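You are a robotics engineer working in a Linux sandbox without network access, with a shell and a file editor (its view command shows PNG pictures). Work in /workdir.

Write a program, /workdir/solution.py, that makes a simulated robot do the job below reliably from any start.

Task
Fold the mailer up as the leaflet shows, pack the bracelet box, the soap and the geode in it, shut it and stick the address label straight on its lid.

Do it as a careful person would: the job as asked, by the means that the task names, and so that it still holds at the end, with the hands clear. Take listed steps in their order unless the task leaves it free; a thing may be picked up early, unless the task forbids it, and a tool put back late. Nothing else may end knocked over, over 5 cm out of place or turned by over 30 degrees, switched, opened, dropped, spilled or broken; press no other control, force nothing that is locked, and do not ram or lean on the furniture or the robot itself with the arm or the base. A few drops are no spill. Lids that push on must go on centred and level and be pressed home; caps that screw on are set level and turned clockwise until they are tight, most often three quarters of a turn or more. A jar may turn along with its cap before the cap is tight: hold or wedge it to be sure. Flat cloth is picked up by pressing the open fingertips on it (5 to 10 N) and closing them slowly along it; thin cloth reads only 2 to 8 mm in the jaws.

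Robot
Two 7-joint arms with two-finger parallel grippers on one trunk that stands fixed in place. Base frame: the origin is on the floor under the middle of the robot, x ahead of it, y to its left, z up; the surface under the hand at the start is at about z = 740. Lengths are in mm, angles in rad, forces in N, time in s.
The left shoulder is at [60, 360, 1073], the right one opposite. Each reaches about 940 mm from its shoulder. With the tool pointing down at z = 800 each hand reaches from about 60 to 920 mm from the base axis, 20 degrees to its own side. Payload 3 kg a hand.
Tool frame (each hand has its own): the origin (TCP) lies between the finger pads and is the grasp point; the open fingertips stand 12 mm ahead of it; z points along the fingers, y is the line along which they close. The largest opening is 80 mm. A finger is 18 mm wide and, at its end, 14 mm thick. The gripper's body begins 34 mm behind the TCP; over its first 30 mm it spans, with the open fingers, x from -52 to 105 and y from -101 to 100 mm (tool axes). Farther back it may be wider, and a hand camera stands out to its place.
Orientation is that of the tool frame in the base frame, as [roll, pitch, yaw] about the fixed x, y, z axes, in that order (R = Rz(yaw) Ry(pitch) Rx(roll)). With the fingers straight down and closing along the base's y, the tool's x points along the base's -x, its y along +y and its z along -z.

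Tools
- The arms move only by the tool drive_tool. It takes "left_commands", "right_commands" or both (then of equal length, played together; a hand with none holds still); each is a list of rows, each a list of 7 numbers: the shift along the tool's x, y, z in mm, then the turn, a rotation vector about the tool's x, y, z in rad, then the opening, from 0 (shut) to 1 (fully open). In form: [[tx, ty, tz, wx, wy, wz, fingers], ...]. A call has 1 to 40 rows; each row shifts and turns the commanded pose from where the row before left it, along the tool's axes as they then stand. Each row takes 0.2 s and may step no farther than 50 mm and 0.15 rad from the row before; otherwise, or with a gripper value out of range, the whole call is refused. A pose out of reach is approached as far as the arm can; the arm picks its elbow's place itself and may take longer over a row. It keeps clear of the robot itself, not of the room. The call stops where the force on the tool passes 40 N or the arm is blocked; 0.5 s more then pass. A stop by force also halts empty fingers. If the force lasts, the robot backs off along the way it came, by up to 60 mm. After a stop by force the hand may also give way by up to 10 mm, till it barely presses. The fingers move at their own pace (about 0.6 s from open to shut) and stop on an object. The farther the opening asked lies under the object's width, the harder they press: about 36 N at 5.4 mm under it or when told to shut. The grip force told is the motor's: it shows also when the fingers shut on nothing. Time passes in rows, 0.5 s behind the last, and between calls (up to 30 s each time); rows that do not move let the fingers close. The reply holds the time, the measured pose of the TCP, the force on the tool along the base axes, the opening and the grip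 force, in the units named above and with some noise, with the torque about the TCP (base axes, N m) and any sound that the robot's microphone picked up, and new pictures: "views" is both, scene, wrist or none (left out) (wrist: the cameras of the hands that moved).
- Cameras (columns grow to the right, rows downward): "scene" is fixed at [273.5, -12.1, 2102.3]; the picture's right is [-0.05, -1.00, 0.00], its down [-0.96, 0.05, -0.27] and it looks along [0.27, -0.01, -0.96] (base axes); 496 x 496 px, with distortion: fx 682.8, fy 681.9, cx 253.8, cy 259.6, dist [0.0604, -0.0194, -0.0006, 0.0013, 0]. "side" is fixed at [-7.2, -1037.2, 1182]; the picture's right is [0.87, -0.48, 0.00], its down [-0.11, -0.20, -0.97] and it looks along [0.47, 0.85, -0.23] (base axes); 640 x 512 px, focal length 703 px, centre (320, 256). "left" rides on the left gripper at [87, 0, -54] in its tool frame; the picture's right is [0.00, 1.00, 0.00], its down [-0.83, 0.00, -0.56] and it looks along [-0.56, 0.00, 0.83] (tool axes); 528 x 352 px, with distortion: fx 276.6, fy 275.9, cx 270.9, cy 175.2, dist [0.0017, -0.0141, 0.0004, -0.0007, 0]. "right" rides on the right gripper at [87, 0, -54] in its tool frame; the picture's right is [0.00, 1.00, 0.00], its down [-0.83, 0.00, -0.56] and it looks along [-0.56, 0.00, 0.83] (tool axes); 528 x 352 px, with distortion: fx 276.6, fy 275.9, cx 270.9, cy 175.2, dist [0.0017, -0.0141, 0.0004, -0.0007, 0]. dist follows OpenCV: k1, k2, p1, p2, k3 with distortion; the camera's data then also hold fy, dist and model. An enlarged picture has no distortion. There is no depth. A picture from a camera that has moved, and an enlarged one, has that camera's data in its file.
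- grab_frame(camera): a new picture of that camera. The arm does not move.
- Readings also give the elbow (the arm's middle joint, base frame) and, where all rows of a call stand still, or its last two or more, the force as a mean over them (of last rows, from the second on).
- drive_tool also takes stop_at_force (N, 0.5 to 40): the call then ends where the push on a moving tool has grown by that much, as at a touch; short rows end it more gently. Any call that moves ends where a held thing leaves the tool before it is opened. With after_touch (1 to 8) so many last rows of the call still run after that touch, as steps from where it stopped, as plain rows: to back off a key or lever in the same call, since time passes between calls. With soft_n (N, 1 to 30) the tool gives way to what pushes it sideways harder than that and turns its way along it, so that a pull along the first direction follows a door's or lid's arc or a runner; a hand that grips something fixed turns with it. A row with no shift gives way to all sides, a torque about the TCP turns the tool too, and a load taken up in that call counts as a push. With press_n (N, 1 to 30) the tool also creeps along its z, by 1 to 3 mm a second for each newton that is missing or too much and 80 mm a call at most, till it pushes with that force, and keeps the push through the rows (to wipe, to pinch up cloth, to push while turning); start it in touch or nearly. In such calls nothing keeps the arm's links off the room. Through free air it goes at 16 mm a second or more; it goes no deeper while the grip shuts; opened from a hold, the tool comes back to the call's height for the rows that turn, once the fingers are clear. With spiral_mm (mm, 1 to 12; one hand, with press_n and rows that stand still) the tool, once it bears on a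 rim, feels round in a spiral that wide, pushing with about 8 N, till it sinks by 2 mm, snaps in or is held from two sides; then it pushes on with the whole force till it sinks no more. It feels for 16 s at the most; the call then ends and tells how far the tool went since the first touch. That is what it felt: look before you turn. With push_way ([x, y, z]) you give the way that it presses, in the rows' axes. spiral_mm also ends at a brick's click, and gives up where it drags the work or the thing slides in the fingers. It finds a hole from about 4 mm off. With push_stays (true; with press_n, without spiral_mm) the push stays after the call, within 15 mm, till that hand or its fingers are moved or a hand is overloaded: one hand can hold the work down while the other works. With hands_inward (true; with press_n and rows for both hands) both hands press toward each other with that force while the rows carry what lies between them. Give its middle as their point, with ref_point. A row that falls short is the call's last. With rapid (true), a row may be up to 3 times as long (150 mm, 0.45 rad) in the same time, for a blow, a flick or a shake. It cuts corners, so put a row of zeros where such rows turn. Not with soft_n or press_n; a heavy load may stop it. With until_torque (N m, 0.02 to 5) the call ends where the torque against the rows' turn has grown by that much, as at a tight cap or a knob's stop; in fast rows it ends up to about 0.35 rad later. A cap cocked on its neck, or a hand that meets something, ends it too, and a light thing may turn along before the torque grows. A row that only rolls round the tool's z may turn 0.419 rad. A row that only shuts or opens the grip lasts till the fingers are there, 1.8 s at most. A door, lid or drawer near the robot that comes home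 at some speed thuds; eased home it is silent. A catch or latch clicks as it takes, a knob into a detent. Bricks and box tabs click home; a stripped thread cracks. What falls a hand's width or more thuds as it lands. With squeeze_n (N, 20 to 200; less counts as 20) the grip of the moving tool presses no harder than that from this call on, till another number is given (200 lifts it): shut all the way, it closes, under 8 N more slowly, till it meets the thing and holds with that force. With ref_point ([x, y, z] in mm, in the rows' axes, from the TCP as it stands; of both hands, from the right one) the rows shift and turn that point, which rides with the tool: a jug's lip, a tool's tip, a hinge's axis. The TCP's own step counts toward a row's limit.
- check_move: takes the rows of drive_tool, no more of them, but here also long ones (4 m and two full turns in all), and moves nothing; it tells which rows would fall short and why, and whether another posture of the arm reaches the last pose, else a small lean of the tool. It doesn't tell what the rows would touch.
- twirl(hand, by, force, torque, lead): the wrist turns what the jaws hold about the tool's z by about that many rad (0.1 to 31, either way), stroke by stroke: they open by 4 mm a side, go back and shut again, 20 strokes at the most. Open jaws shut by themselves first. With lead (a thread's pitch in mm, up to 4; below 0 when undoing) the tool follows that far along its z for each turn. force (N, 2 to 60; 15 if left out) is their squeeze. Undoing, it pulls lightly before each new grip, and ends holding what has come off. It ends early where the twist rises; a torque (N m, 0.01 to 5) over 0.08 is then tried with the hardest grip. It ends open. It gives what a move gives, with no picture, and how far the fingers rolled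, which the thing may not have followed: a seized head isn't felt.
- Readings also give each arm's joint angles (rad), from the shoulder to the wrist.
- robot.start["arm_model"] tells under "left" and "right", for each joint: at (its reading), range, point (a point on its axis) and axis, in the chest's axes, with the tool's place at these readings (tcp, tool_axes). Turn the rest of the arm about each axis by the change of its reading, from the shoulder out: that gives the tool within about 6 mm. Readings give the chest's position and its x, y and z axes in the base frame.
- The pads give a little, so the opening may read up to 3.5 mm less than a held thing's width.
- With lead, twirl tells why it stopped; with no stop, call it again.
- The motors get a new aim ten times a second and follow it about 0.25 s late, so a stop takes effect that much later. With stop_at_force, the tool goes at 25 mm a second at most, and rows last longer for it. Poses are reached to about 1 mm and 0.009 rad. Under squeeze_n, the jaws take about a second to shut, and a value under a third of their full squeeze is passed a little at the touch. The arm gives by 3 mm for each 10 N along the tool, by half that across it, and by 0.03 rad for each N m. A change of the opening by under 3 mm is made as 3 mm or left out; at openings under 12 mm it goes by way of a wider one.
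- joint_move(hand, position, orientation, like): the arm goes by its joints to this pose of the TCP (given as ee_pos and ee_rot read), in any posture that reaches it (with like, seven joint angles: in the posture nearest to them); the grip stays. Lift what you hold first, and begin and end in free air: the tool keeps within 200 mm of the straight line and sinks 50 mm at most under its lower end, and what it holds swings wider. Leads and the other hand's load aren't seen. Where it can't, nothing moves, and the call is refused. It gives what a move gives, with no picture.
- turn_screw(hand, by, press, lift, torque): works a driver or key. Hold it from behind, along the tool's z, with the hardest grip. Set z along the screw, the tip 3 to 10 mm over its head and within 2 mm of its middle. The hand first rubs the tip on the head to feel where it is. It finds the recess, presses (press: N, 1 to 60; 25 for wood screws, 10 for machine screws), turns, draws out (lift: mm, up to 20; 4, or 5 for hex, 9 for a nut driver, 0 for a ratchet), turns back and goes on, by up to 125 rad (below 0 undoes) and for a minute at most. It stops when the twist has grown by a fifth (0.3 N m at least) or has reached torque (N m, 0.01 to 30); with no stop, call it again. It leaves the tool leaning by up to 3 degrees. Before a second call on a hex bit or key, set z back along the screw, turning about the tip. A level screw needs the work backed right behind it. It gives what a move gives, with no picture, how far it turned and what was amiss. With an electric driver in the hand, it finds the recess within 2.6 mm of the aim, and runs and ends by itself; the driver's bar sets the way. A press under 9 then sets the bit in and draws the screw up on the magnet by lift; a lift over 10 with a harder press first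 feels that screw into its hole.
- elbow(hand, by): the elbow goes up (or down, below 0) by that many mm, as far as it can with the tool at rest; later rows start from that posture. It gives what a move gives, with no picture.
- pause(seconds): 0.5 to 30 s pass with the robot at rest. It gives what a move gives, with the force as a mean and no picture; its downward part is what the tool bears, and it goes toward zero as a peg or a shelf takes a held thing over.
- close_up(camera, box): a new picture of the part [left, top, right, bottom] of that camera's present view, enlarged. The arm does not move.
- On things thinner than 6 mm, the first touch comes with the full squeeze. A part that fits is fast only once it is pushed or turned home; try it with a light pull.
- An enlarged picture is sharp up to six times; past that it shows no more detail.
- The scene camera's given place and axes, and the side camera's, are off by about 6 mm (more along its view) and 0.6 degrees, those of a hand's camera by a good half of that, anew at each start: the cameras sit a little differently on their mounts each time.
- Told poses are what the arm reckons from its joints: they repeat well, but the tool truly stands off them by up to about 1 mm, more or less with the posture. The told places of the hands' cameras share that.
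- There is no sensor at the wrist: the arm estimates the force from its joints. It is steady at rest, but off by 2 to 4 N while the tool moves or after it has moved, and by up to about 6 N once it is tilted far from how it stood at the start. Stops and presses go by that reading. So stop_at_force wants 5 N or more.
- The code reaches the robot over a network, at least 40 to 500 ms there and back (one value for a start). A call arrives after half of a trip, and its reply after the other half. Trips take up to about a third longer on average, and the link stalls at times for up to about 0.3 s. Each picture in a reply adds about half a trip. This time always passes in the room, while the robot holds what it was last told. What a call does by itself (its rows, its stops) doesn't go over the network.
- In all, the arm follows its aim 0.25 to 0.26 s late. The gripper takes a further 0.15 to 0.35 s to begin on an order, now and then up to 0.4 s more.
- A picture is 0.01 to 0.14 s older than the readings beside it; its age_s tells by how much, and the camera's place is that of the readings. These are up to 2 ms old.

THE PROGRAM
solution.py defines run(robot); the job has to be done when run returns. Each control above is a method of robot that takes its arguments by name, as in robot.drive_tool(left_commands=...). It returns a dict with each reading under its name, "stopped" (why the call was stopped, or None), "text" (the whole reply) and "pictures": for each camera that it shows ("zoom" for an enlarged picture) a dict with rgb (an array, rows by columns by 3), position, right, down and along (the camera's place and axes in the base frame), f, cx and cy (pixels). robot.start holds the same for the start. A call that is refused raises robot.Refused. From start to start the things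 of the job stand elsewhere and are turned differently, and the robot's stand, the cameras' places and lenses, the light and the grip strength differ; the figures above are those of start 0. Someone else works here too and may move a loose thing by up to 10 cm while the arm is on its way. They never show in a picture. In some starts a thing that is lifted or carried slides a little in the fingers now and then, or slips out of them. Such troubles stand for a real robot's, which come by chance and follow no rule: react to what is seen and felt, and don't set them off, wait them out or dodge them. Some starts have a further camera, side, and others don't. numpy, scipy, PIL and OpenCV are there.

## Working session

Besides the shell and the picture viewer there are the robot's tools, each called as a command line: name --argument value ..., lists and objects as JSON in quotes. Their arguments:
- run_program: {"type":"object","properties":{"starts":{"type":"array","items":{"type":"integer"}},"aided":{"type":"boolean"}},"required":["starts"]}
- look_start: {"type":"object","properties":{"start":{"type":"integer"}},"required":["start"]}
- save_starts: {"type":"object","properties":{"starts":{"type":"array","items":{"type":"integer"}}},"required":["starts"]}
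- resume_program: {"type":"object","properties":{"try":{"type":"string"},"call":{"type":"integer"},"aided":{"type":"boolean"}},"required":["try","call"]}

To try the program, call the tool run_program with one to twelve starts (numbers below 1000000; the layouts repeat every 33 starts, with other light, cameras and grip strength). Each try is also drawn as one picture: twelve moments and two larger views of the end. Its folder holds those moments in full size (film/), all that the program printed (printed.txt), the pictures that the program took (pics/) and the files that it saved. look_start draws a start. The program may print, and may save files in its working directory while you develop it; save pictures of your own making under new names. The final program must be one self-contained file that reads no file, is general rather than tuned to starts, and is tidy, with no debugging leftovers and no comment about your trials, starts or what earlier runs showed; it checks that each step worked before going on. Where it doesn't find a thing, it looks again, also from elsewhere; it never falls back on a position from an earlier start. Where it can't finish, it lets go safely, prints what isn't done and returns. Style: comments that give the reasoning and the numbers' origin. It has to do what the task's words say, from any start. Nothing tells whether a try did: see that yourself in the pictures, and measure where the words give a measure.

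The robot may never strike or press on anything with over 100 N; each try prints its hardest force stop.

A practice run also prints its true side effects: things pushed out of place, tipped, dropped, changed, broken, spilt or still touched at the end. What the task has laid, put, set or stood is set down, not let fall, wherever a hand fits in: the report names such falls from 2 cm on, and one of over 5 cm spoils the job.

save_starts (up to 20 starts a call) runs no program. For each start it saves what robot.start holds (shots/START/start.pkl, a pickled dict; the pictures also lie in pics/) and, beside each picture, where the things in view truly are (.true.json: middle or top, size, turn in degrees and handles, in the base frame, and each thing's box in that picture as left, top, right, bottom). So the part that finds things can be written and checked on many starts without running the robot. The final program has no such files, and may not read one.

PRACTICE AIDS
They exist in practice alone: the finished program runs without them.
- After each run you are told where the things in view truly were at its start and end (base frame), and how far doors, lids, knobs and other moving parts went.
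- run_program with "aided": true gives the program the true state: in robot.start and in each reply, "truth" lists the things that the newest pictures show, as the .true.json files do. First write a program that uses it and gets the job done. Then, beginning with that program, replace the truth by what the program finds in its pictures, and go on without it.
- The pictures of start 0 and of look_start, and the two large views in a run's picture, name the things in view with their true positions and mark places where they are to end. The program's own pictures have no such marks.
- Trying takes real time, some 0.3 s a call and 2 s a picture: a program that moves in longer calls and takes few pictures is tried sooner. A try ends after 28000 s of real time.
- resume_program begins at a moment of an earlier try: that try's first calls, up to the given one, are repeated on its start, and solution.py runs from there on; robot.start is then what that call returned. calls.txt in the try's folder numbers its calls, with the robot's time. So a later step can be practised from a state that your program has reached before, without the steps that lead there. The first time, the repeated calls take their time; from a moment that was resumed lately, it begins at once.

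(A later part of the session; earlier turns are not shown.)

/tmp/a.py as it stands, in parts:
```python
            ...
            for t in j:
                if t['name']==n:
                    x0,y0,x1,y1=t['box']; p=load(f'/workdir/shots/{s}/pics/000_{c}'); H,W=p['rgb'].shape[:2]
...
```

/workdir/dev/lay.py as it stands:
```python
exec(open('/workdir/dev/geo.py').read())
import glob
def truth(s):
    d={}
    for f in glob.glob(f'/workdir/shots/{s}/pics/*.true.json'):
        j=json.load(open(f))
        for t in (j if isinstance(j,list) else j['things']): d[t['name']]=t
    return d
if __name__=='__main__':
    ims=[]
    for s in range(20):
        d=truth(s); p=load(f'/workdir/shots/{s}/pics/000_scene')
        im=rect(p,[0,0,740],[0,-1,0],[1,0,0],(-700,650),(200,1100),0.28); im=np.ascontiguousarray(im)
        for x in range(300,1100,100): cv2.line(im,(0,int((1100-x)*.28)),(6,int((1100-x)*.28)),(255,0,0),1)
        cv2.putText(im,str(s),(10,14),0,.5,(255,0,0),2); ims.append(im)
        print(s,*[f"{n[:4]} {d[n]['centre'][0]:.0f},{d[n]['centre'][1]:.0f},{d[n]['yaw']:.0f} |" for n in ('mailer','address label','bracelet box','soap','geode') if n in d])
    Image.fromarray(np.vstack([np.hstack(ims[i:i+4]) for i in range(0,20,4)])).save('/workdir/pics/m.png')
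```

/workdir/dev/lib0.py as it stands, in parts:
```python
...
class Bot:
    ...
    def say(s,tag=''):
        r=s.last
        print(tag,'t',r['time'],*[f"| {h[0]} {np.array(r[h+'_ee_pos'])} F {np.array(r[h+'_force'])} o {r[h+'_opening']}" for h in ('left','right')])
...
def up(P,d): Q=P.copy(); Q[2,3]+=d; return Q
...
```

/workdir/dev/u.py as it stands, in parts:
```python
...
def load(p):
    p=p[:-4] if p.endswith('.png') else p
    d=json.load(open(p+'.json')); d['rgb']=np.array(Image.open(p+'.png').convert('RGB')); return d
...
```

View /tmp/m.png

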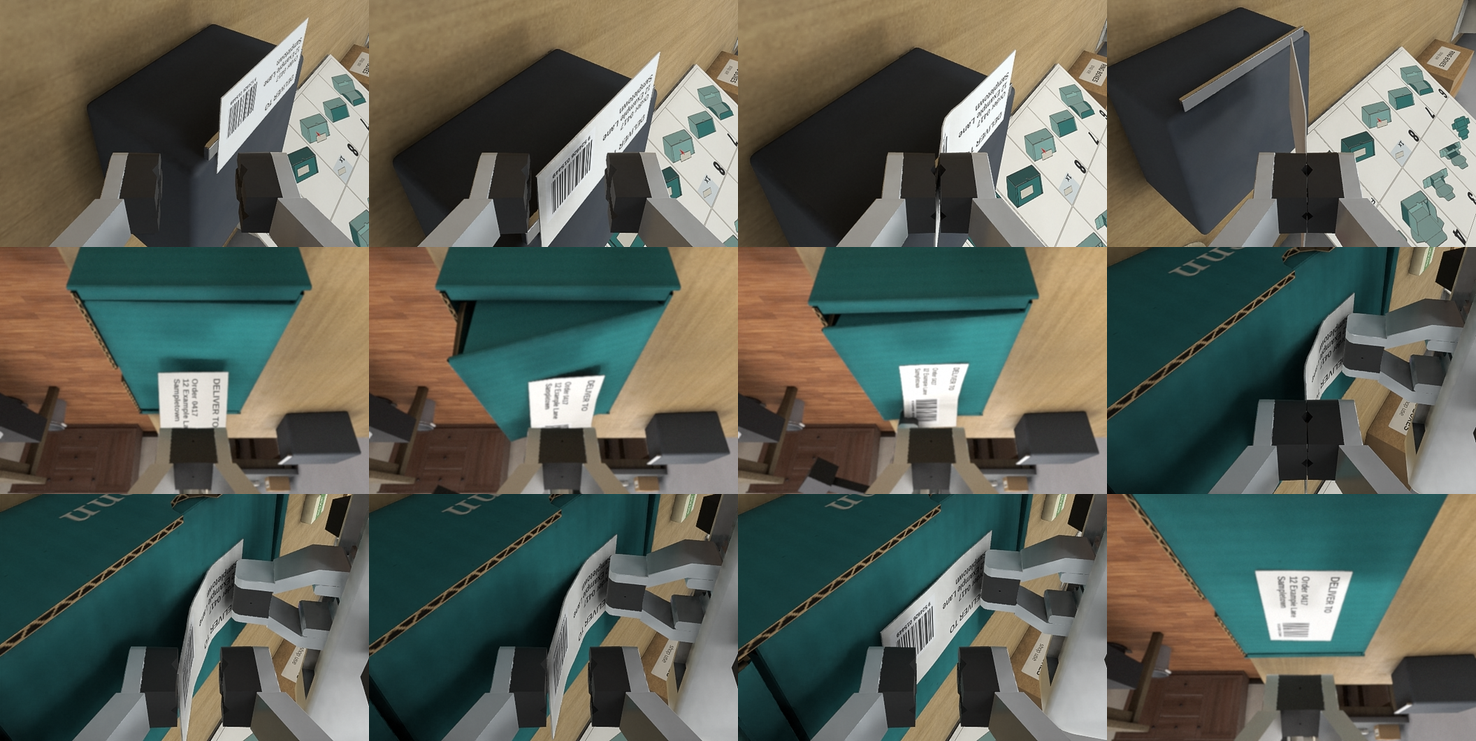

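```bash
cd /workdir; sed -i "s/if t\['name'\]==n:/if t['name']==n and 'box' in t:/" /tmp/a.py; python3 /tmp/a.py
```

```text
0 s teal [ 63. 126. 128.] wood [150. 123.  91.] l teal [ 76. 150. 152.] wood [180. 154. 111.] r teal [ 91. 174. 171.] wood [208. 171. 119.]
2 s teal [ 67. 142. 147.] wood [150. 129. 100.] l teal [ 74. 148. 150.] wood [160. 136.  99.] r teal [ 64. 133. 137.] wood [146. 126.  92.]
4 s teal [ 64. 128. 131.] wood [141. 118.  89.] l teal [ 67. 136. 139.] wood [151. 129.  94.] r teal [ 77. 154. 159.] wood [150. 127.  94.]
6 s teal [ 62. 128. 129.] wood [142. 122.  89.] l teal [ 70. 140. 140.] wood [163. 135.  96.] r teal [ 53. 110. 112.] wood [130. 111.  78.]
8 s teal [ 71. 138. 133.] wood [163. 134.  93.] l teal [ 69. 136. 132.] wood [156. 130.  89.] r teal [ 74. 149. 146.] wood [165. 140.  97.]
10 s teal [ 53. 107. 106.] wood [132. 109.  78.] l teal [ 61. 124. 124.] wood [151. 127.  90.] r teal [ 74. 143. 140.] wood [177. 146. 102.]
12 s teal [ 53. 105. 102.] wood [131. 107.  76.] l teal [ 65. 139. 141.] wood [154. 136.  99.] r teal [ 61. 128. 127.] wood [144. 123.  86.]
14 s teal [ 52. 105. 108.] wood [125. 105.  79.] l teal [ 85. 162. 161.] wood [192. 160. 113.] r teal [ 75. 147. 147.] wood [177. 148. 104.]
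16 s teal [ 60. 124. 126.] wood [145. 125.  92.] l teal [ 74. 149. 149.] wood [178. 149. 106.] r teal [ 66. 136. 136.] wood [163. 140.  99.]
18 s teal [ 65. 140. 147.] wood [150. 135. 101.] l teal [ 72. 146. 150.] wood [154. 134.  99.] r teal [ 65. 130. 131.] wood [150. 127.  91.]
```

View /tmp/m.png

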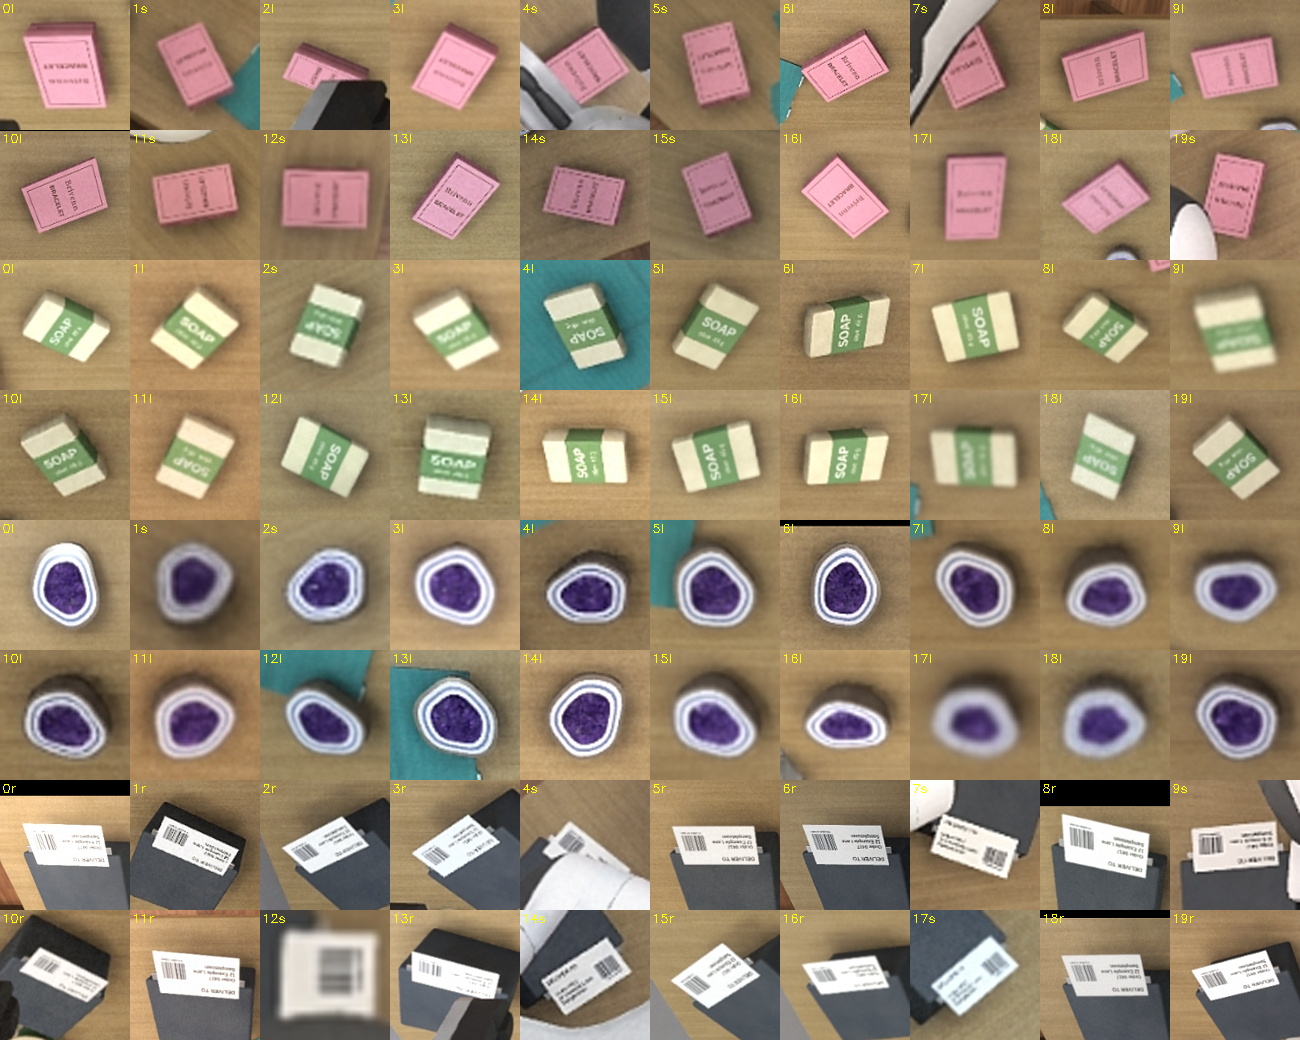

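```bash
mkdir -p /workdir/src; cd /workdir/src; cat > a_geometry.py <<'E'
"""Folds a flat mailer, packs three goods in it, shuts it and sticks the address label on.

Lengths are in mm and angles in degrees. The mailer's frame has its origin on the table under
the middle of the base, u toward the right wall, v toward the lid and z up.

The mailer is followed by fitting a hinged model of it to its outline in the pictures. Each step
looks, acts, looks again and is repeated if the model does not show what the step was for.
"""
import cv2
import numpy as np
from scipy import ndimage
from scipy.spatial.transform import Rotation

HANDS = ('left', 'right')
HAND_ON = {-1: 'left', 1: 'right'}      # the hand on the -u and the +u side, lid away from the robot
SHOULDER = {'left': np.array([60., 360.]), 'right': np.array([60., -360.])}
TABLE = 740.                            # as told; the hands feel for it where a millimetre matters


class Trouble(Exception):
    """A step did not go as it should."""


# ---------------------------------------------------------------- poses

def sin(a):
    return np.sin(np.radians(a))


def cos(a):
    return np.cos(np.radians(a))


def unit(a):
    return np.array([cos(a), sin(a)])


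def bearing(d):
    return np.degrees(np.arctan2(d[1], d[0]))


def wrap(a, low=-180., span=360.):
    return (a - low) % span + low


def ramp(a, *knots):
    """Piecewise linear function of a through the points x0, y0, x1, y1, ..."""
    return float(np.interp(a, knots[0::2], knots[1::2]))


def rotation(vector):
    return cv2.Rodrigues(np.radians(np.asarray(vector, float)))[0]


def pose(p, R=np.eye(3)):
    M = np.eye(4)
    M[:3, :3], M[:3, 3] = R, p
    return M


def flat(x, y, yaw, z=TABLE):
    return pose([x, y, z], rotation([0, 0, yaw]))


def apply(M, points):
    return np.asarray(points, float) @ M[:3, :3].T + M[:3, 3]


def moved(M, shift):
    return pose(M[:3, 3] + shift, M[:3, :3])


def raised(M, dz):
    return moved(M, [0, 0, dz])


def down(camera, lean_to=0., lean=0.):
    """A hand that points down, its camera toward the bearing `camera`, its top leant toward `lean_to`."""
    return rotation(lean * np.array([-sin(lean_to), cos(lean_to), 0])) @ rotation([0, 0, camera]) @ np.diag([1., -1, -1])


def tip(p, R, x=0., y=0.):
    """The tool pose that puts the point (x, y) of the fingertips' end plane at p."""
    return pose(np.asarray(p, float) - R @ [x, y, 12], R)


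def finger_edge(p, R, toward, opening):
    """The tool pose that puts the outer bottom edge of the finger facing `toward` at p."""
    return tip(p, R, y=np.sign(R[:2, 1] @ toward) * (opening / 2 + 14))


def hand_balls(opening):
    """The hand as balls (x, y, z, radius) in the tool frame, sized from pictures of it."""
    balls = [(0, s * (opening / 2 + y), z, r) for s in (1, -1) for y, z, r in ((7, 3, 9), (10, -10, 9), (16, -25, 11))]
    balls += [(0, y, -54, 21) for y in np.linspace(-80, 80, 9)] + [(0, y, -82, 27) for y in np.linspace(-75, 75, 7)]
    balls += [(92, 0, -67, 19), (70, 0, -82, 9), (50, 0, -95, 9), (-40, 0, -65, 17), (-40, 0, -82, 17)]
    balls += [(3, -55, -135, 30), (0, 0, -135, 46), (0, 0, -170, 46), (0, 0, -205, 54), (0, 0, -245, 54)]
    return np.array(balls, float)


def box_distance(frame, half, points):
    q = np.abs((points - frame[:3, 3]) @ frame[:3, :3]) - half
    return np.linalg.norm(np.maximum(q, 0), axis=-1) + np.minimum(q.max(-1), 0)


# ---------------------------------------------------------------- the mailer's model

CARD = 3.
SIDE = {-1: 'left ', 1: 'right '}


def cut_blank():
    """name: (parent, point on the crease, way out from the crease, outline), measured on the flat blank."""
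    def both(half):
        return half + [(-u, v) for u, v in half[::-1]]
    panels = {
        'base': (None, None, None, both([(93, -54), (93, 54)])),
        'front': ('base', (0, -54), (0, -1), both([(90.5, -111.5), (90.5, -54)])),
        'back': ('base', (0, 54), (0, 1), both([(90.5, 54), (90.5, 111.5)])),
        'lid': ('back', (0, 111.5), (0, 1), both([(82.5, 111.5), (82.5, 215.5)])),
        'tuck': ('lid', (0, 215.5), (0, 1), both([(77, 215.5), (77, 245), (75.5, 253), (71, 260), (63, 265.2), (53, 266.8)]))}
    ear = [(90, 56.8), (135.2, 56.8), (139.2, 61), (139.2, 93.5), (114.3, 107.7), (90, 109.3)]
    wing = [(81.3, 114), (89.7, 115.2), (97.7, 118.8), (105.4, 124.5), (114.5, 134), (123.5, 146.5), (130.4, 158.5),
            (130.4, 191.5), (81.3, 209.2)]
    for s, side in SIDE.items():
        for name, parent, outline in (
                ('back ear', 'back', ear), ('front ear', 'front', [(u, -v) for u, v in ear]), ('wing', 'lid', wing),
                ('outer', 'base', [(93, -55.3), (151, -55.3), (151, 55.3), (93, 55.3)]),
                ('top', side + 'outer', [(151, -51.2), (158, -51), (158, 51), (151, 51.2)]),
                ('inner', side + 'top', [(158, -51), (213.2, -47.9), (213.2, 47.9), (158, 51)])):
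            panels[side + name] = (parent, (s * outline[0][0], 0), (s, 0), [(s * u, v) for u, v in outline])
    return panels


PANELS = cut_blank()
OUTLINE = {name: np.c_[panel[3], np.full(len(panel[3]), CARD / 2)] for name, panel in PANELS.items()}


def rim_samples(name):
    """Points along a panel's rim, with the rim's outward normal and whether the rim is a crease there."""
    corners = OUTLINE[name]
    creases = [(point, way) for other, (parent, point, way, _) in PANELS.items() if parent and name in (other, parent)]
    rows = []
    for a, b in zip(corners, np.roll(corners, -1, 0)):
        length = np.linalg.norm(b - a)
        normal = np.cross(b - a, [0, 0, 1]) / length
        normal *= np.sign(normal @ (a - corners.mean(0)))
        crease = any(abs(normal[:2] @ way) > .99 and abs((a[:2] - point) @ way) < 1.5 for point, way in creases)
        count = int(length // 6)
        rows += [[*(a + (b - a) * (i + .5) / count), *normal, crease] for i in range(count)]
    return np.array(rows)


RIM = {name: rim_samples(name) for name in PANELS}
BLANK_POINTS = np.vstack([rim[::3, :3] for rim in RIM.values()])


def frame_of(state):
    """A mailer's state is a dict of x, y, yaw and the fold angle of each panel that is not flat."""
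    return flat(state['x'], state['y'], state['yaw'])


def panel_frames(state):
    frames = {'base': frame_of(state)}
    for name, (parent, point, way, _) in PANELS.items():
        if parent:
            frames[name] = frames[parent]
            if state.get(name):
                R = rotation(np.array([way[1], -way[0], 0]) * state[name])
                hinge = np.array([*point, CARD / 2])
                frames[name] = frames[parent] @ pose(hinge - R @ hinge, R)
    return frames


def panel_boxes(state):
    return [(frame @ pose((OUTLINE[name].max(0) + OUTLINE[name].min(0)) / 2), np.ptp(OUTLINE[name], axis=0) / 2 + [0, 0, CARD / 2])
            for name, frame in panel_frames(state).items()]


def middle_of(state):
    points = np.vstack([apply(frame, OUTLINE[name]) for name, frame in panel_frames(state).items()])
    return (points.max(0) + points.min(0)) / 2


E
cat > b_vision.py <<'E'
# ---------------------------------------------------------------- pictures

WOOD = np.array([150., 127., 92.])      # each picture is scaled so that the table has this colour
GOODS = {'bracelet box': (56., 88., 19.), 'soap': (44., 64., 18.), 'geode': (48., 56., 19.)}
LABEL = (88., 46.)
FEEDER = (118., 120., 75.)              # the label lies on its top, with its middle over the front face


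def chroma(rgb):
    """Log ratios red/green and blue/green: they tell colours apart whatever the shade."""
    logs = np.log(np.asarray(rgb, np.float32) + 6)
    return logs[..., 0] - logs[..., 1], logs[..., 2] - logs[..., 1]


class View:
    """A picture, its camera and what its colours say."""

    def __init__(self, picture, camera, mounts, balls):
        self.camera, self.mounts = camera, mounts
        axes = np.array([picture['right'], picture['down'], picture['along']], float).T
        self.told = pose(picture['position'], Rotation.from_matrix(axes).as_matrix())
        self.focal = np.array([picture['f'], picture.get('fy', picture['f'])], float)
        self.centre = np.array([picture['cx'], picture['cy']], float) - .5
        self.dist = picture.get('dist')
        rgb = cv2.GaussianBlur(np.asarray(picture['rgb'], np.float32), (0, 0), .6)
        self.shape = rgb.shape[:2]
        self.clear = np.ones(self.shape, np.uint8)
        pixels, depths = self.project(balls[:, :3])
        for pixel, depth, radius in zip(pixels, depths, balls[:, 3]):
            if depth > 2.5 * radius + 30 and np.abs(pixel).max() < 2000:
                cv2.circle(self.clear, tuple(int(c) for c in pixel), int(1.25 * radius * self.focal[0] / depth), 0, -1)
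        self.clear = self.clear > 0
        rgb *= self.balance(rgb)
        self.red, self.blue = chroma(rgb)
        self.light = rgb.mean(-1) / WOOD.mean()
        self.tealness = (rgb[..., 1] + rgb[..., 2]) / 2 - rgb[..., 0]
        self.teal = (self.red < -.33) & (np.abs(self.blue) < .25) & self.clear
        self.warm = (self.red - self.blue > .25) & (self.red > -.02) & self.clear

    def balance(self, rgb):
        """Gains that give the table its usual colour, from a strip that is table in any layout."""
        x, y = np.meshgrid(np.arange(540, 720, 6.), np.arange(-450, 520, 6.))
        colours = self.sample(rgb, np.stack([x, y, np.full_like(x, TABLE)], -1)).reshape(-1, 3)
        red, blue = chroma(colours)
        colours = colours[(red > 0) & (red < .36) & (blue < -.13) & (blue > -.55)]
        if len(colours) < 60:
            return 1.
        return WOOD / np.median(colours, 0)

    def frame(self):
        error = self.mounts[self.camera]
        return self.told @ pose(error[:3], rotation(error[3:]))

    def project(self, points):
        frame = self.frame()
        q = (points - frame[:3, 3]) @ frame[:3, :3]
        xy = q[..., :2] / np.maximum(q[..., 2:], 10)
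        if self.dist is not None:
            k1, k2, p1, p2, k3 = self.dist
            x, y = np.clip(xy[..., 0], -1.3, 1.3), np.clip(xy[..., 1], -1.3, 1.3)
            r = x * x + y * y
            xy = xy * (1 + r * (k1 + r * (k2 + r * k3)))[..., None] + np.stack(
                [2 * p1 * x * y + p2 * (r + 2 * x * x), 2 * p2 * x * y + p1 * (r + 2 * y * y)], -1)
        return xy * self.focal + self.centre, q[..., 2]

    def sample(self, image, points):
        """The image's values at a two-dimensional array of points in the room; zero outside the picture."""
        return lookup(image, self.project(points)[0])

    def silhouette(self, frames, shrink=1):
        mask = np.zeros((self.shape[0] // shrink, self.shape[1] // shrink), np.uint8)
        corners = self.project(np.vstack([apply(frame, OUTLINE[name]) for name, frame in frames.items()]))[0]
        corners = np.clip(((corners + .5) / shrink - .5) * 8, -3e4, 3e4).astype(np.int32)
        for polygon in np.split(corners, np.cumsum([len(OUTLINE[name]) for name in frames])[:-1]):
            cv2.fillConvexPoly(mask, polygon, 1, shift=3)
        return mask


def lookup(image, pixels):
    pixels = pixels.astype(np.float32)
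    return cv2.remap(np.asarray(image, np.float32), pixels[..., 0], pixels[..., 1], cv2.INTER_LINEAR)


def plane(centre, reach, cell, z):
    """A square of points at height z: rows run along x, columns along y."""
    steps = np.arange(-reach, reach + cell / 2, cell)
    x, y = np.meshgrid(centre[0] + steps, centre[1] + steps, indexing='ij')
    return np.stack([x, y, np.full_like(x, z)], -1)


def largest_patch(mask):
    labels, count = ndimage.label(mask)
    if not count:
        return mask
    return labels == 1 + np.argmax(np.bincount(labels.ravel())[1:])


# ---------------------------------------------------------------- finding the mailer

def overlap_score(views, around):
    """A function that tells how much teal, less how much table, a state's silhouette covers (mm^2 per view)."""
    gains = []
    for view in views:
        gain = np.where(view.teal, 1, np.where(view.warm, -1, -.15 * view.clear)).astype(np.float32)
        gain = cv2.resize(gain, (view.shape[1] // 2, view.shape[0] // 2), interpolation=cv2.INTER_AREA)
        gains.append(gain * (2 * view.project(around)[1] / view.focal[0]) ** 2 / len(views))

    def score(state):
        frames = panel_frames(state)
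        return sum(float(gain[view.silhouette(frames, 2) > 0].sum()) for view, gain in zip(views, gains))
    return score


def climb(score, guess, spread):
    """Pattern search over the entries named in `spread`, held weakly to the guess."""
    ways = [{name: 1} for name in spread]
    ways += [{PANELS[name][0]: 1, name: -1} for name in spread if name in PANELS and PANELS[name][0] in spread]

    def value(state):
        return score(state) - 15 * sum(((state[name] - guess[name]) / spread[name]) ** 2 for name in spread)
    guess = {**dict.fromkeys(spread, 0.), **guess}
    best, most = guess, value(guess)
    for share in (1, .5, .25, .12):
        for _ in range(6):
            before = most
            for way in ways:
                step = share * min(spread[name] for name in way)
                for sign in (1, -1):
                    state = {**best, **{name: best[name] + sign * step * k for name, k in way.items()}}
                    worth = value(state)
                    if worth > most:
                        best, most = state, worth
                        break
            if most == before:
                break
    return best, most


def match_edges(view, state, reach):
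    """Pairs points of the model's outline with the nearest step from teal to table across it."""
    frames = panel_frames(state)
    covered = view.silhouette(frames)
    eye = view.frame()[:3, 3]
    rows = []
    for index, (name, frame) in enumerate(frames.items()):
        sight = eye - apply(frame, OUTLINE[name].mean(0))
        facing = sight @ frame[:3, 2] / np.linalg.norm(sight)
        if abs(facing) < .15:
            continue
        local, outward, crease = RIM[name][:, :3].copy(), RIM[name][:, 3:6], RIM[name][:, 6]
        local[:, 2] += np.sign(facing) * CARD / 2 * (1 - crease)       # cut edges are brown: only the face is teal
        pixels, depth = view.project(apply(frame, local))
        along = view.project(apply(frame, local + np.cross(outward, [0, 0, 1])))[0] - pixels
        normal = along[:, ::-1] * [1, -1] / (np.linalg.norm(along, axis=1, keepdims=True) + 1e-9)
        normal *= np.sign(((view.project(apply(frame, local + outward))[0] - pixels) * normal).sum(1, keepdims=True))
        bulge = crease * CARD / 2 * view.focal[0] / np.maximum(depth, 10)
        rows.append(np.c_[np.full(len(local), index), local, normal, pixels + normal * bulge[:, None], bulge][depth > 60])
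    rows = np.vstack(rows)
    rows = rows[lookup(covered, (rows[:, 6:8] + 3 * rows[:, 4:6])[None])[0] < .1]
    offsets = np.arange(-reach - 3, reach + 3.1, .5)
    pixels = rows[:, None, 6:8] + offsets[:, None] * rows[:, None, 4:6]
    tealness, teal, warm = (lookup(image, pixels) for image in (view.tealness, view.teal, view.warm))
    fall = (tealness[:, 4:-8] - tealness[:, 8:-4])
    valid = (teal[:, 1:-11] > .5) & (warm[:, 11:-1] > .5)
    best = np.argmax(valid * fall / (1 + (offsets[6:-6] / reach) ** 2), 1)
    each = np.arange(len(rows))
    near = np.clip(best[:, None] + np.arange(-3, 4), 0, fall.shape[1] - 1)
    weight = np.maximum(fall[each[:, None], near] - .5 * fall[each, best][:, None], 0) + 1e-9
    found = (weight * offsets[6:-6][near]).sum(1) / weight.sum(1)
    good = valid[each, best] & (fall[each, best] > 8)
    rows[:, 6:8] += rows[:, 4:6] * (found - rows[:, 8])[:, None]
    return rows[good]


def fit_edges(views, state, spread, mount_spread=None):
    """Refines the state (and, given their spread, the cameras' mounts) on the outline's edges.

    Returns the state and the share of the edge points that lie within a pixel and a half of the model."""
    mounts = views[0].mounts
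    cameras = list(mount_spread or ())
    names = list(spread)
    prior = np.r_[[state.get(name, 0.) for name in names], np.zeros(6 * len(cameras))]
    sigma = np.concatenate([[spread[name] for name in names]] + [mount_spread[camera] for camera in cameras])
    x = np.concatenate([prior[:len(names)]] + [mounts[camera] for camera in cameras])

    def unpack(x):
        mounts.update(zip(cameras, x[len(names):].reshape(-1, 6)))
        return {**state, **dict(zip(names, x))}

    def misses(x):
        frames = np.array(list(panel_frames(unpack(x)).values()))
        parts = []
        for view, rows in zip(views, matches):
            frame = frames[rows[:, 0].astype(int)]
            points = np.einsum('nij,nj->ni', frame[:, :3, :3], rows[:, 1:4]) + frame[:, :3, 3]
            parts.append(((view.project(points)[0] - rows[:, 6:8]) * rows[:, 4:6]).sum(1))
        return np.concatenate(parts)

    for reach in (12, 9, 6, 4, 3, 3):
        matches = [match_edges(view, unpack(x), reach) for view in views]
        miss = misses(x)
        if len(miss) < 20:
            return unpack(x), 0.
        slope = np.stack([misses(x + .01 * step) - miss for step in np.eye(len(x))], 1) / .01
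        change = np.zeros(len(x))
        for _ in range(5):
            weight = .3 / (1 + ((miss + slope @ change) / (reach / 4)) ** 2) ** 2
            change = np.linalg.solve(slope.T @ (weight[:, None] * slope) + np.diag(sigma ** -2.),
                                     -slope.T @ (weight * miss) - (x - prior) / sigma ** 2)
        x = x + change
    matches = [match_edges(view, unpack(x), 8) for view in views]
    return unpack(x), float(np.mean(np.abs(misses(x)) < 1.5))


def find_blank(views):
    """Tries the flat blank at every place and turn on a map of the teal that the views show."""
    cell = 6.
    points = plane((600, 0), 540, cell, TABLE + CARD)
    gain = sum(view.sample(view.teal * 1. - view.warm - .3 * (view.clear & ~view.teal & ~view.warm), points) for view in views)
    best = None
    for yaw in range(-180, 180, 3):
        stencil = np.zeros((101, 101), np.float32)
        for corners in OUTLINE.values():
            cv2.fillConvexPoly(stencil, np.int32((apply(flat(0, 0, yaw), corners)[:, 1::-1] / cell + 50) * 8), 1, shift=3)
        scores = cv2.filter2D(gain.astype(np.float32), -1, stencil, borderType=cv2.BORDER_CONSTANT) / stencil.sum()
        where = np.unravel_index(np.argmax(scores), scores.shape)
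        if best is None or scores[where] > best[0]:
            best = scores[where], {'x': points[where][0], 'y': points[where][1], 'yaw': float(yaw)}
    return best[1] if best[0] > .4 else None


# ---------------------------------------------------------------- finding the other things

def mark_of(view, name):
    """The colour that only this good has: pink card, the soap's green band, purple crystals."""
    if name == 'bracelet box':
        return (view.red > .3) & (view.blue > -.08) & (view.blue < .45) & (view.light > .4) & view.clear
    if name == 'soap':
        return (view.red < -.18) & (view.blue < -.33) & (view.light > .4) & view.clear
    return (view.blue > .55) & (view.red > .1) & view.clear


def top_of(view, name):
    """The colours of a good's top: its mark, with the cream soap or the geode's pale rim."""
    mask = mark_of(view, name)
    if name == 'soap':
        mask = mask | (view.red < .11) & (view.red > -.3) & (view.blue < -.07) & (view.light > 1.1)
    if name == 'geode':
        mask = mask | (view.blue > -.12) & (view.red > -.27) & (view.red < .22) & (view.light > .6) | (view.blue > .3)
    return mask & view.clear


def spot_good(views, name, floor=TABLE):
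    """Where most of the views show a good's mark, or None."""
    points = plane((620, 150), 520, 4., floor + GOODS[name][2])
    marked = sum(ndimage.uniform_filter(view.sample(mark_of(view, name), points), 5) for view in views)
    bare = sum(ndimage.uniform_filter(view.sample(view.warm & ~top_of(view, name), points), 3) for view in views)
    score = ndimage.uniform_filter(marked - bare, 7 if name == 'bracelet box' else 2)
    where = np.unravel_index(np.argmax(score), score.shape)
    return points[where][:2] if score[where] > .45 else None


def rectangle(points):
    """Middle, bearing of the short side, short and long side of the least rectangle around the points."""
    centre, (a, b), angle = cv2.minAreaRect(points[:, :2].astype(np.float32))
    return np.array(centre), wrap(angle + 90 * (a > b), -90, 180), min(a, b) + .5, max(a, b) + .5


def measure_good(view, name, near, floor=TABLE):
    """The pose of a good near a place: x runs along its short side. None if it is not seen whole."""
    short, long, height = GOODS[name]
    points = plane(near, 150, 1., floor + height)
    mark = largest_patch(ndimage.binary_opening(view.sample(mark_of(view, name), points) > .5, iterations=2))
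    if mark.sum() < 120:
        return None
    top = view.sample(top_of(view, name), points) > .5
    top &= np.linalg.norm(points - points[mark].mean(0), axis=-1) < np.hypot(short, long) / 2 + 14
    top = ndimage.binary_fill_holes(ndimage.binary_closing(top, iterations=2))
    top = largest_patch(ndimage.binary_opening(top, iterations=4))
    if name != 'geode':
        # A box shows a side too. Its top is what stays of the patch when that is slid away by the side's width.
        shift = (points[mark].mean(0) - view.frame()[:3, 3]) * (height / (view.frame()[2, 3] - floor))
        top &= ndimage.shift(top, shift[:2] * (1. if name == 'bracelet box' else .6), order=0)
    if top.sum() < .5 * short * long:
        return None
    centre, yaw, a, b = rectangle(points[top])
    if abs(a - short) > 9 or abs(b - long) > 10:
        return None
    return flat(*centre, yaw, floor)


def white_patches(view, points, least_light):
    """Rectangles round the patches of white that have about the label's size."""
    white = (np.abs(view.red) < .16) & (view.blue > -.17) & (view.blue < .17) & (view.light > least_light) & view.clear
    cell = points[1, 0, 0] - points[0, 0, 0]
    mask = ndimage.binary_fill_holes(ndimage.binary_closing(view.sample(white, points) > .5, iterations=int(3 / cell)))
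    labels, count = ndimage.label(ndimage.binary_opening(mask, iterations=int(7 / cell)))
    patches = [rectangle(points[labels == 1 + k]) for k in range(count)]
    return [patch for patch in patches if abs(patch[2] - LABEL[1]) < 8 and abs(patch[3] - LABEL[0]) < 9]


def find_label(view, near=(620, -280), reach=360):
    """The pose of the label on its feeder, x pointing into the feeder. None if it is not seen whole."""
    points = plane(near, reach, 2. if reach > 150 else .5, TABLE + FEEDER[2])
    dark = (view.light < .95) & (view.blue > -.05) & (view.red < .08) & (view.red > -.3)
    for centre, yaw, _, _ in white_patches(view, points, 1.2):
        for way in (yaw, yaw + 180):
            frame = flat(*centre, way, TABLE + FEEDER[2])
            if view.sample(dark, apply(frame, plane((68, 0), 36, 6., 0))).mean() > .75:
                return frame
    return None


E
cat > /workdir/dev/tv.py <<'E'
import json,glob,pickle,time,sys
from PIL import Image
exec(open('/workdir/src/a_geometry.py').read()); exec(open('/workdir/src/b_vision.py').read())
np.set_printoptions(precision=1, suppress=True, linewidth=200)
def truth(s):
    d={}
    for f in glob.glob(f'/workdir/shots/{s}/pics/*.true.json'):
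        j=json.load(open(f))
        for t in (j if isinstance(j,list) else j['things']): d[t['name']]=t
    return d
def balls_of(r):
    out=[]
    for h in HANDS:
        b=hand_balls(r[h+'_opening']); out.append(np.c_[apply(pose(r[h+'_ee_pos'],Rotation.from_euler('xyz',r[h+'_ee_rot']).as_matrix()),b[:,:3]),b[:,3]])
    return np.vstack(out)
def shot(s):
    st=pickle.load(open(f'/workdir/shots/{s}/start.pkl','rb')); mounts={c:np.zeros(6) for c in ('scene','left','right')}
    return [View(st['pictures'][c],c,mounts,balls_of(st)) for c in mounts],truth(s),st
def overlay(view,rgb,state,rows=None,k=1):
    im=cv2.resize(np.ascontiguousarray(rgb),None,fx=k,fy=k,interpolation=cv2.INTER_CUBIC)
    for n,f in panel_frames(state).items():
        cv2.polylines(im,[np.int32(np.clip(((view.project(apply(f,OUTLINE[n]))[0]+.5)*k-.5)*8,-3e4,3e4))],True,(255,255,0),1,cv2.LINE_AA,3)
    if rows is not None:
        for r in rows: cv2.circle(im,tuple(np.int32((r[6:8]+.5)*k)),1,(255,0,0),-1)
    return im
E
cat > /tmp/a.py <<'E'
exec(open('/workdir/dev/tv.py').read())
MS={'scene':np.array([6,6,10,.6,.6,.6]),'left':np.array([3,3,3,.35,.35,.35]),'right':np.array([3,3,3,.35,.35,.35])}
for s in range(20):
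    V,d,st=shot(s); t=time.time(); b=find_blank(V); t1=time.time()-t
    if b is None: print(s,'none'); continue
    e,q=fit_edges(V,b,{'x':20,'y':20,'yaw':5},MS); m=d['mailer']
    o=f"{s} {t1:.1f}/{time.time()-t:.1f}s err {e['x']-m['centre'][0]:.1f} {e['y']-m['centre'][1]:.1f} {wrap(e['yaw']-m['yaw']):.1f} q{q:.2f} |"
    for n in GOODS:
        p=spot_good(V,n); g=[measure_good(v,n,p) for v in V[:2]] if p is not None else []
        o+=f" {n[:2]} {'-' if p is None else int(np.linalg.norm(p-d[n]['centre'][:2]))}"+''.join(' -' if x is None else f" ({np.linalg.norm(x[:2,3]-d[n]['centre'][:2]):.0f},{wrap(bearing(x[:,0])-d[n]['yaw'],-90,180):.0f})" for x in g)
    l=d['address label']
    o+=' L'+''.join(' -' if x is None else f" ({np.linalg.norm(x[:2,3]-l['centre'][:2]):.0f},{wrap(bearing(x[:,0])-l['yaw']-90):.0f})" for x in [find_label(v) for v in V[::2]])
    print(o)
E
python3 /tmp/a.py
```

```text
0 0.4/0.6s err -0.6 -1.1 -0.1 q0.97 | br 27 (2,1) (4,-1) so 12 - (3,-0) ge 3 (1,-44) (1,-44) L - (3,2)
1 0.4/0.5s err -2.6 0.3 0.3 q0.96 | br 17 (3,0) - so 16 (3,1) (4,-0) ge 3 (3,16) - L - (3,0)
2 0.4/0.5s err -0.2 1.9 -0.0 q0.98 | br 20 (1,1) (5,-1) so - ge 5 (1,37) - L (3,1) (4,-0)
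3 0.4/0.5s err 5.1 -2.0 -0.7 q0.98 | br 18 - (8,-1) so - ge 8 - (9,-13) L (4,1) (3,-0)
4 0.4/0.5s err 4.8 0.7 0.5 q0.98 | br 31 - - so 17 (3,-0) (5,1) ge 6 (3,20) (2,-25) L - -
5 0.4/0.7s err -3.7 0.9 0.1 q0.98 | br 20 (2,-1) - so 19 (3,0) (1,-0) ge 6 (4,19) (4,-31) L - (4,0)
6 0.4/0.5s err -2.5 2.6 0.1 q0.97 | br 23 (3,0) (2,0) so 16 - (6,0) ge 5 - (4,20) L - (1,1)
7 0.3/0.5s err -2.2 -2.0 0.2 q0.99 | br 24 - - so 16 (4,-1) (4,0) ge 2 (6,-18) (6,34) L - -
8 0.4/0.6s err -0.1 -0.4 0.1 q0.98 | br 8 - (4,0) so 13 - (4,0) ge 1 (2,-10) (3,-10) L - (1,-0)
9 0.4/0.5s err -4.3 -2.0 -0.1 q0.98 | br 13 (5,-1) (5,-0) so 14 (7,-0) - ge 4 (7,-39) (5,6) L (6,-0) -
10 0.4/0.5s err 0.4 -0.6 0.1 q0.99 | br 7 (2,0) (5,-0) so 14 - (2,-0) ge 4 (1,37) (1,37) L (1,1) (1,0)
11 0.4/0.5s err -0.1 2.9 0.1 q0.99 | br 9 (2,-0) - so 12 (2,-1) (1,-0) ge 4 - (1,48) L - (4,0)
12 0.4/0.7s err -4.6 0.5 -0.1 q0.95 | br 20 (3,-1) - so 12 - (3,0) ge 5 (5,-16) (3,16) L - (7,-0)
13 0.5/0.6s err -4.3 2.0 -0.3 q0.99 | br 9 (6,1) (4,-1) so 13 - - ge 3 (3,-22) (2,-22) L (4,0) (4,0)
14 0.4/0.5s err -1.0 2.9 -0.3 q0.98 | br 4 (2,-0) - so 19 (3,-0) (3,-1) ge 2 - (2,-24) L - -
15 0.4/0.5s err 0.8 -1.1 -0.3 q0.97 | br 26 (5,-0) - so 14 (3,2) (4,-0) ge 3 (3,32) (2,-13) L (2,0) (1,0)
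16 0.4/0.5s err -1.1 -2.8 0.4 q0.98 | br 17 (5,1) (4,-0) so 14 - (5,1) ge 4 (4,-38) (5,-38) L - (3,0)
17 0.4/0.5s err -0.5 1.8 -0.5 q0.98 | br 14 (4,0) (2,0) so 14 - (2,1) ge 4 (2,-46) (2,-7) L (4,-0) -
18 0.4/0.5s err -3.7 2.0 -0.6 q0.97 | br 5 (3,-0) (2,0) so 12 (3,-0) - ge 3 (6,-21) (4,-21) L - (4,0)
19 0.4/0.6s err -0.9 -1.0 0.4 q0.98 | br 14 (2,1) - so 12 - (3,0) ge 0 (4,-33) (4,36) L - (2,-1)
```

```bash
cd /workdir
ls src; cat > /tmp/a.py <<'E'
exec(open('/workdir/dev/tv.py').read())
for s in (2,3,13,9):
    V,d,st=shot(s); c=d['soap']['centre']
    for v in V[:2]:
        P=plane(c,30,1.,758.); r,b,l=[v.sample(x,P) for x in (v.red,v.blue,v.light)]
        if l.min()>0: print(s,v.camera,'band',np.percentile(r,10).round(2),np.median(b[r<np.percentile(r,15)]).round(2),'cream',[np.median(x[l>np.percentile(l,80)]).round(2) for x in (r,b,l)],v.sample(mark_of(v,'soap'),P).sum(),v.sample(v.clear,P).mean())
E
python3 /tmp/a.py
```

```text
a_geometry.py
b_vision.py
2 scene band -0.16 -0.36 cream [np.float32(0.05), np.float32(-0.19), np.float32(1.56)] 244.30078 1.0
2 left band -0.03 -0.02 cream [np.float32(0.15), np.float32(-0.32), np.float32(0.92)] 0.0 0.0
3 scene band -0.13 -0.33 cream [np.float32(0.03), np.float32(-0.1), np.float32(1.51)] 0.0 1.0
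3 left band -0.17 -0.34 cream [np.float32(-0.01), np.float32(-0.11), np.float32(1.58)] 279.5752 1.0
13 scene band -0.16 -0.36 cream [np.float32(0.06), np.float32(-0.19), np.float32(1.66)] 133.45703 1.0
13 left band -0.17 -0.36 cream [np.float32(0.04), np.float32(-0.15), np.float32(1.66)] 332.27832 1.0
9 scene band -0.19 -0.38 cream [np.float32(0.04), np.float32(-0.2), np.float32(1.58)] 515.6377 1.0
9 left band -0.17 -0.31 cream [np.float32(0.03), np.float32(-0.13), np.float32(1.74)] 164.70801 1.0
```

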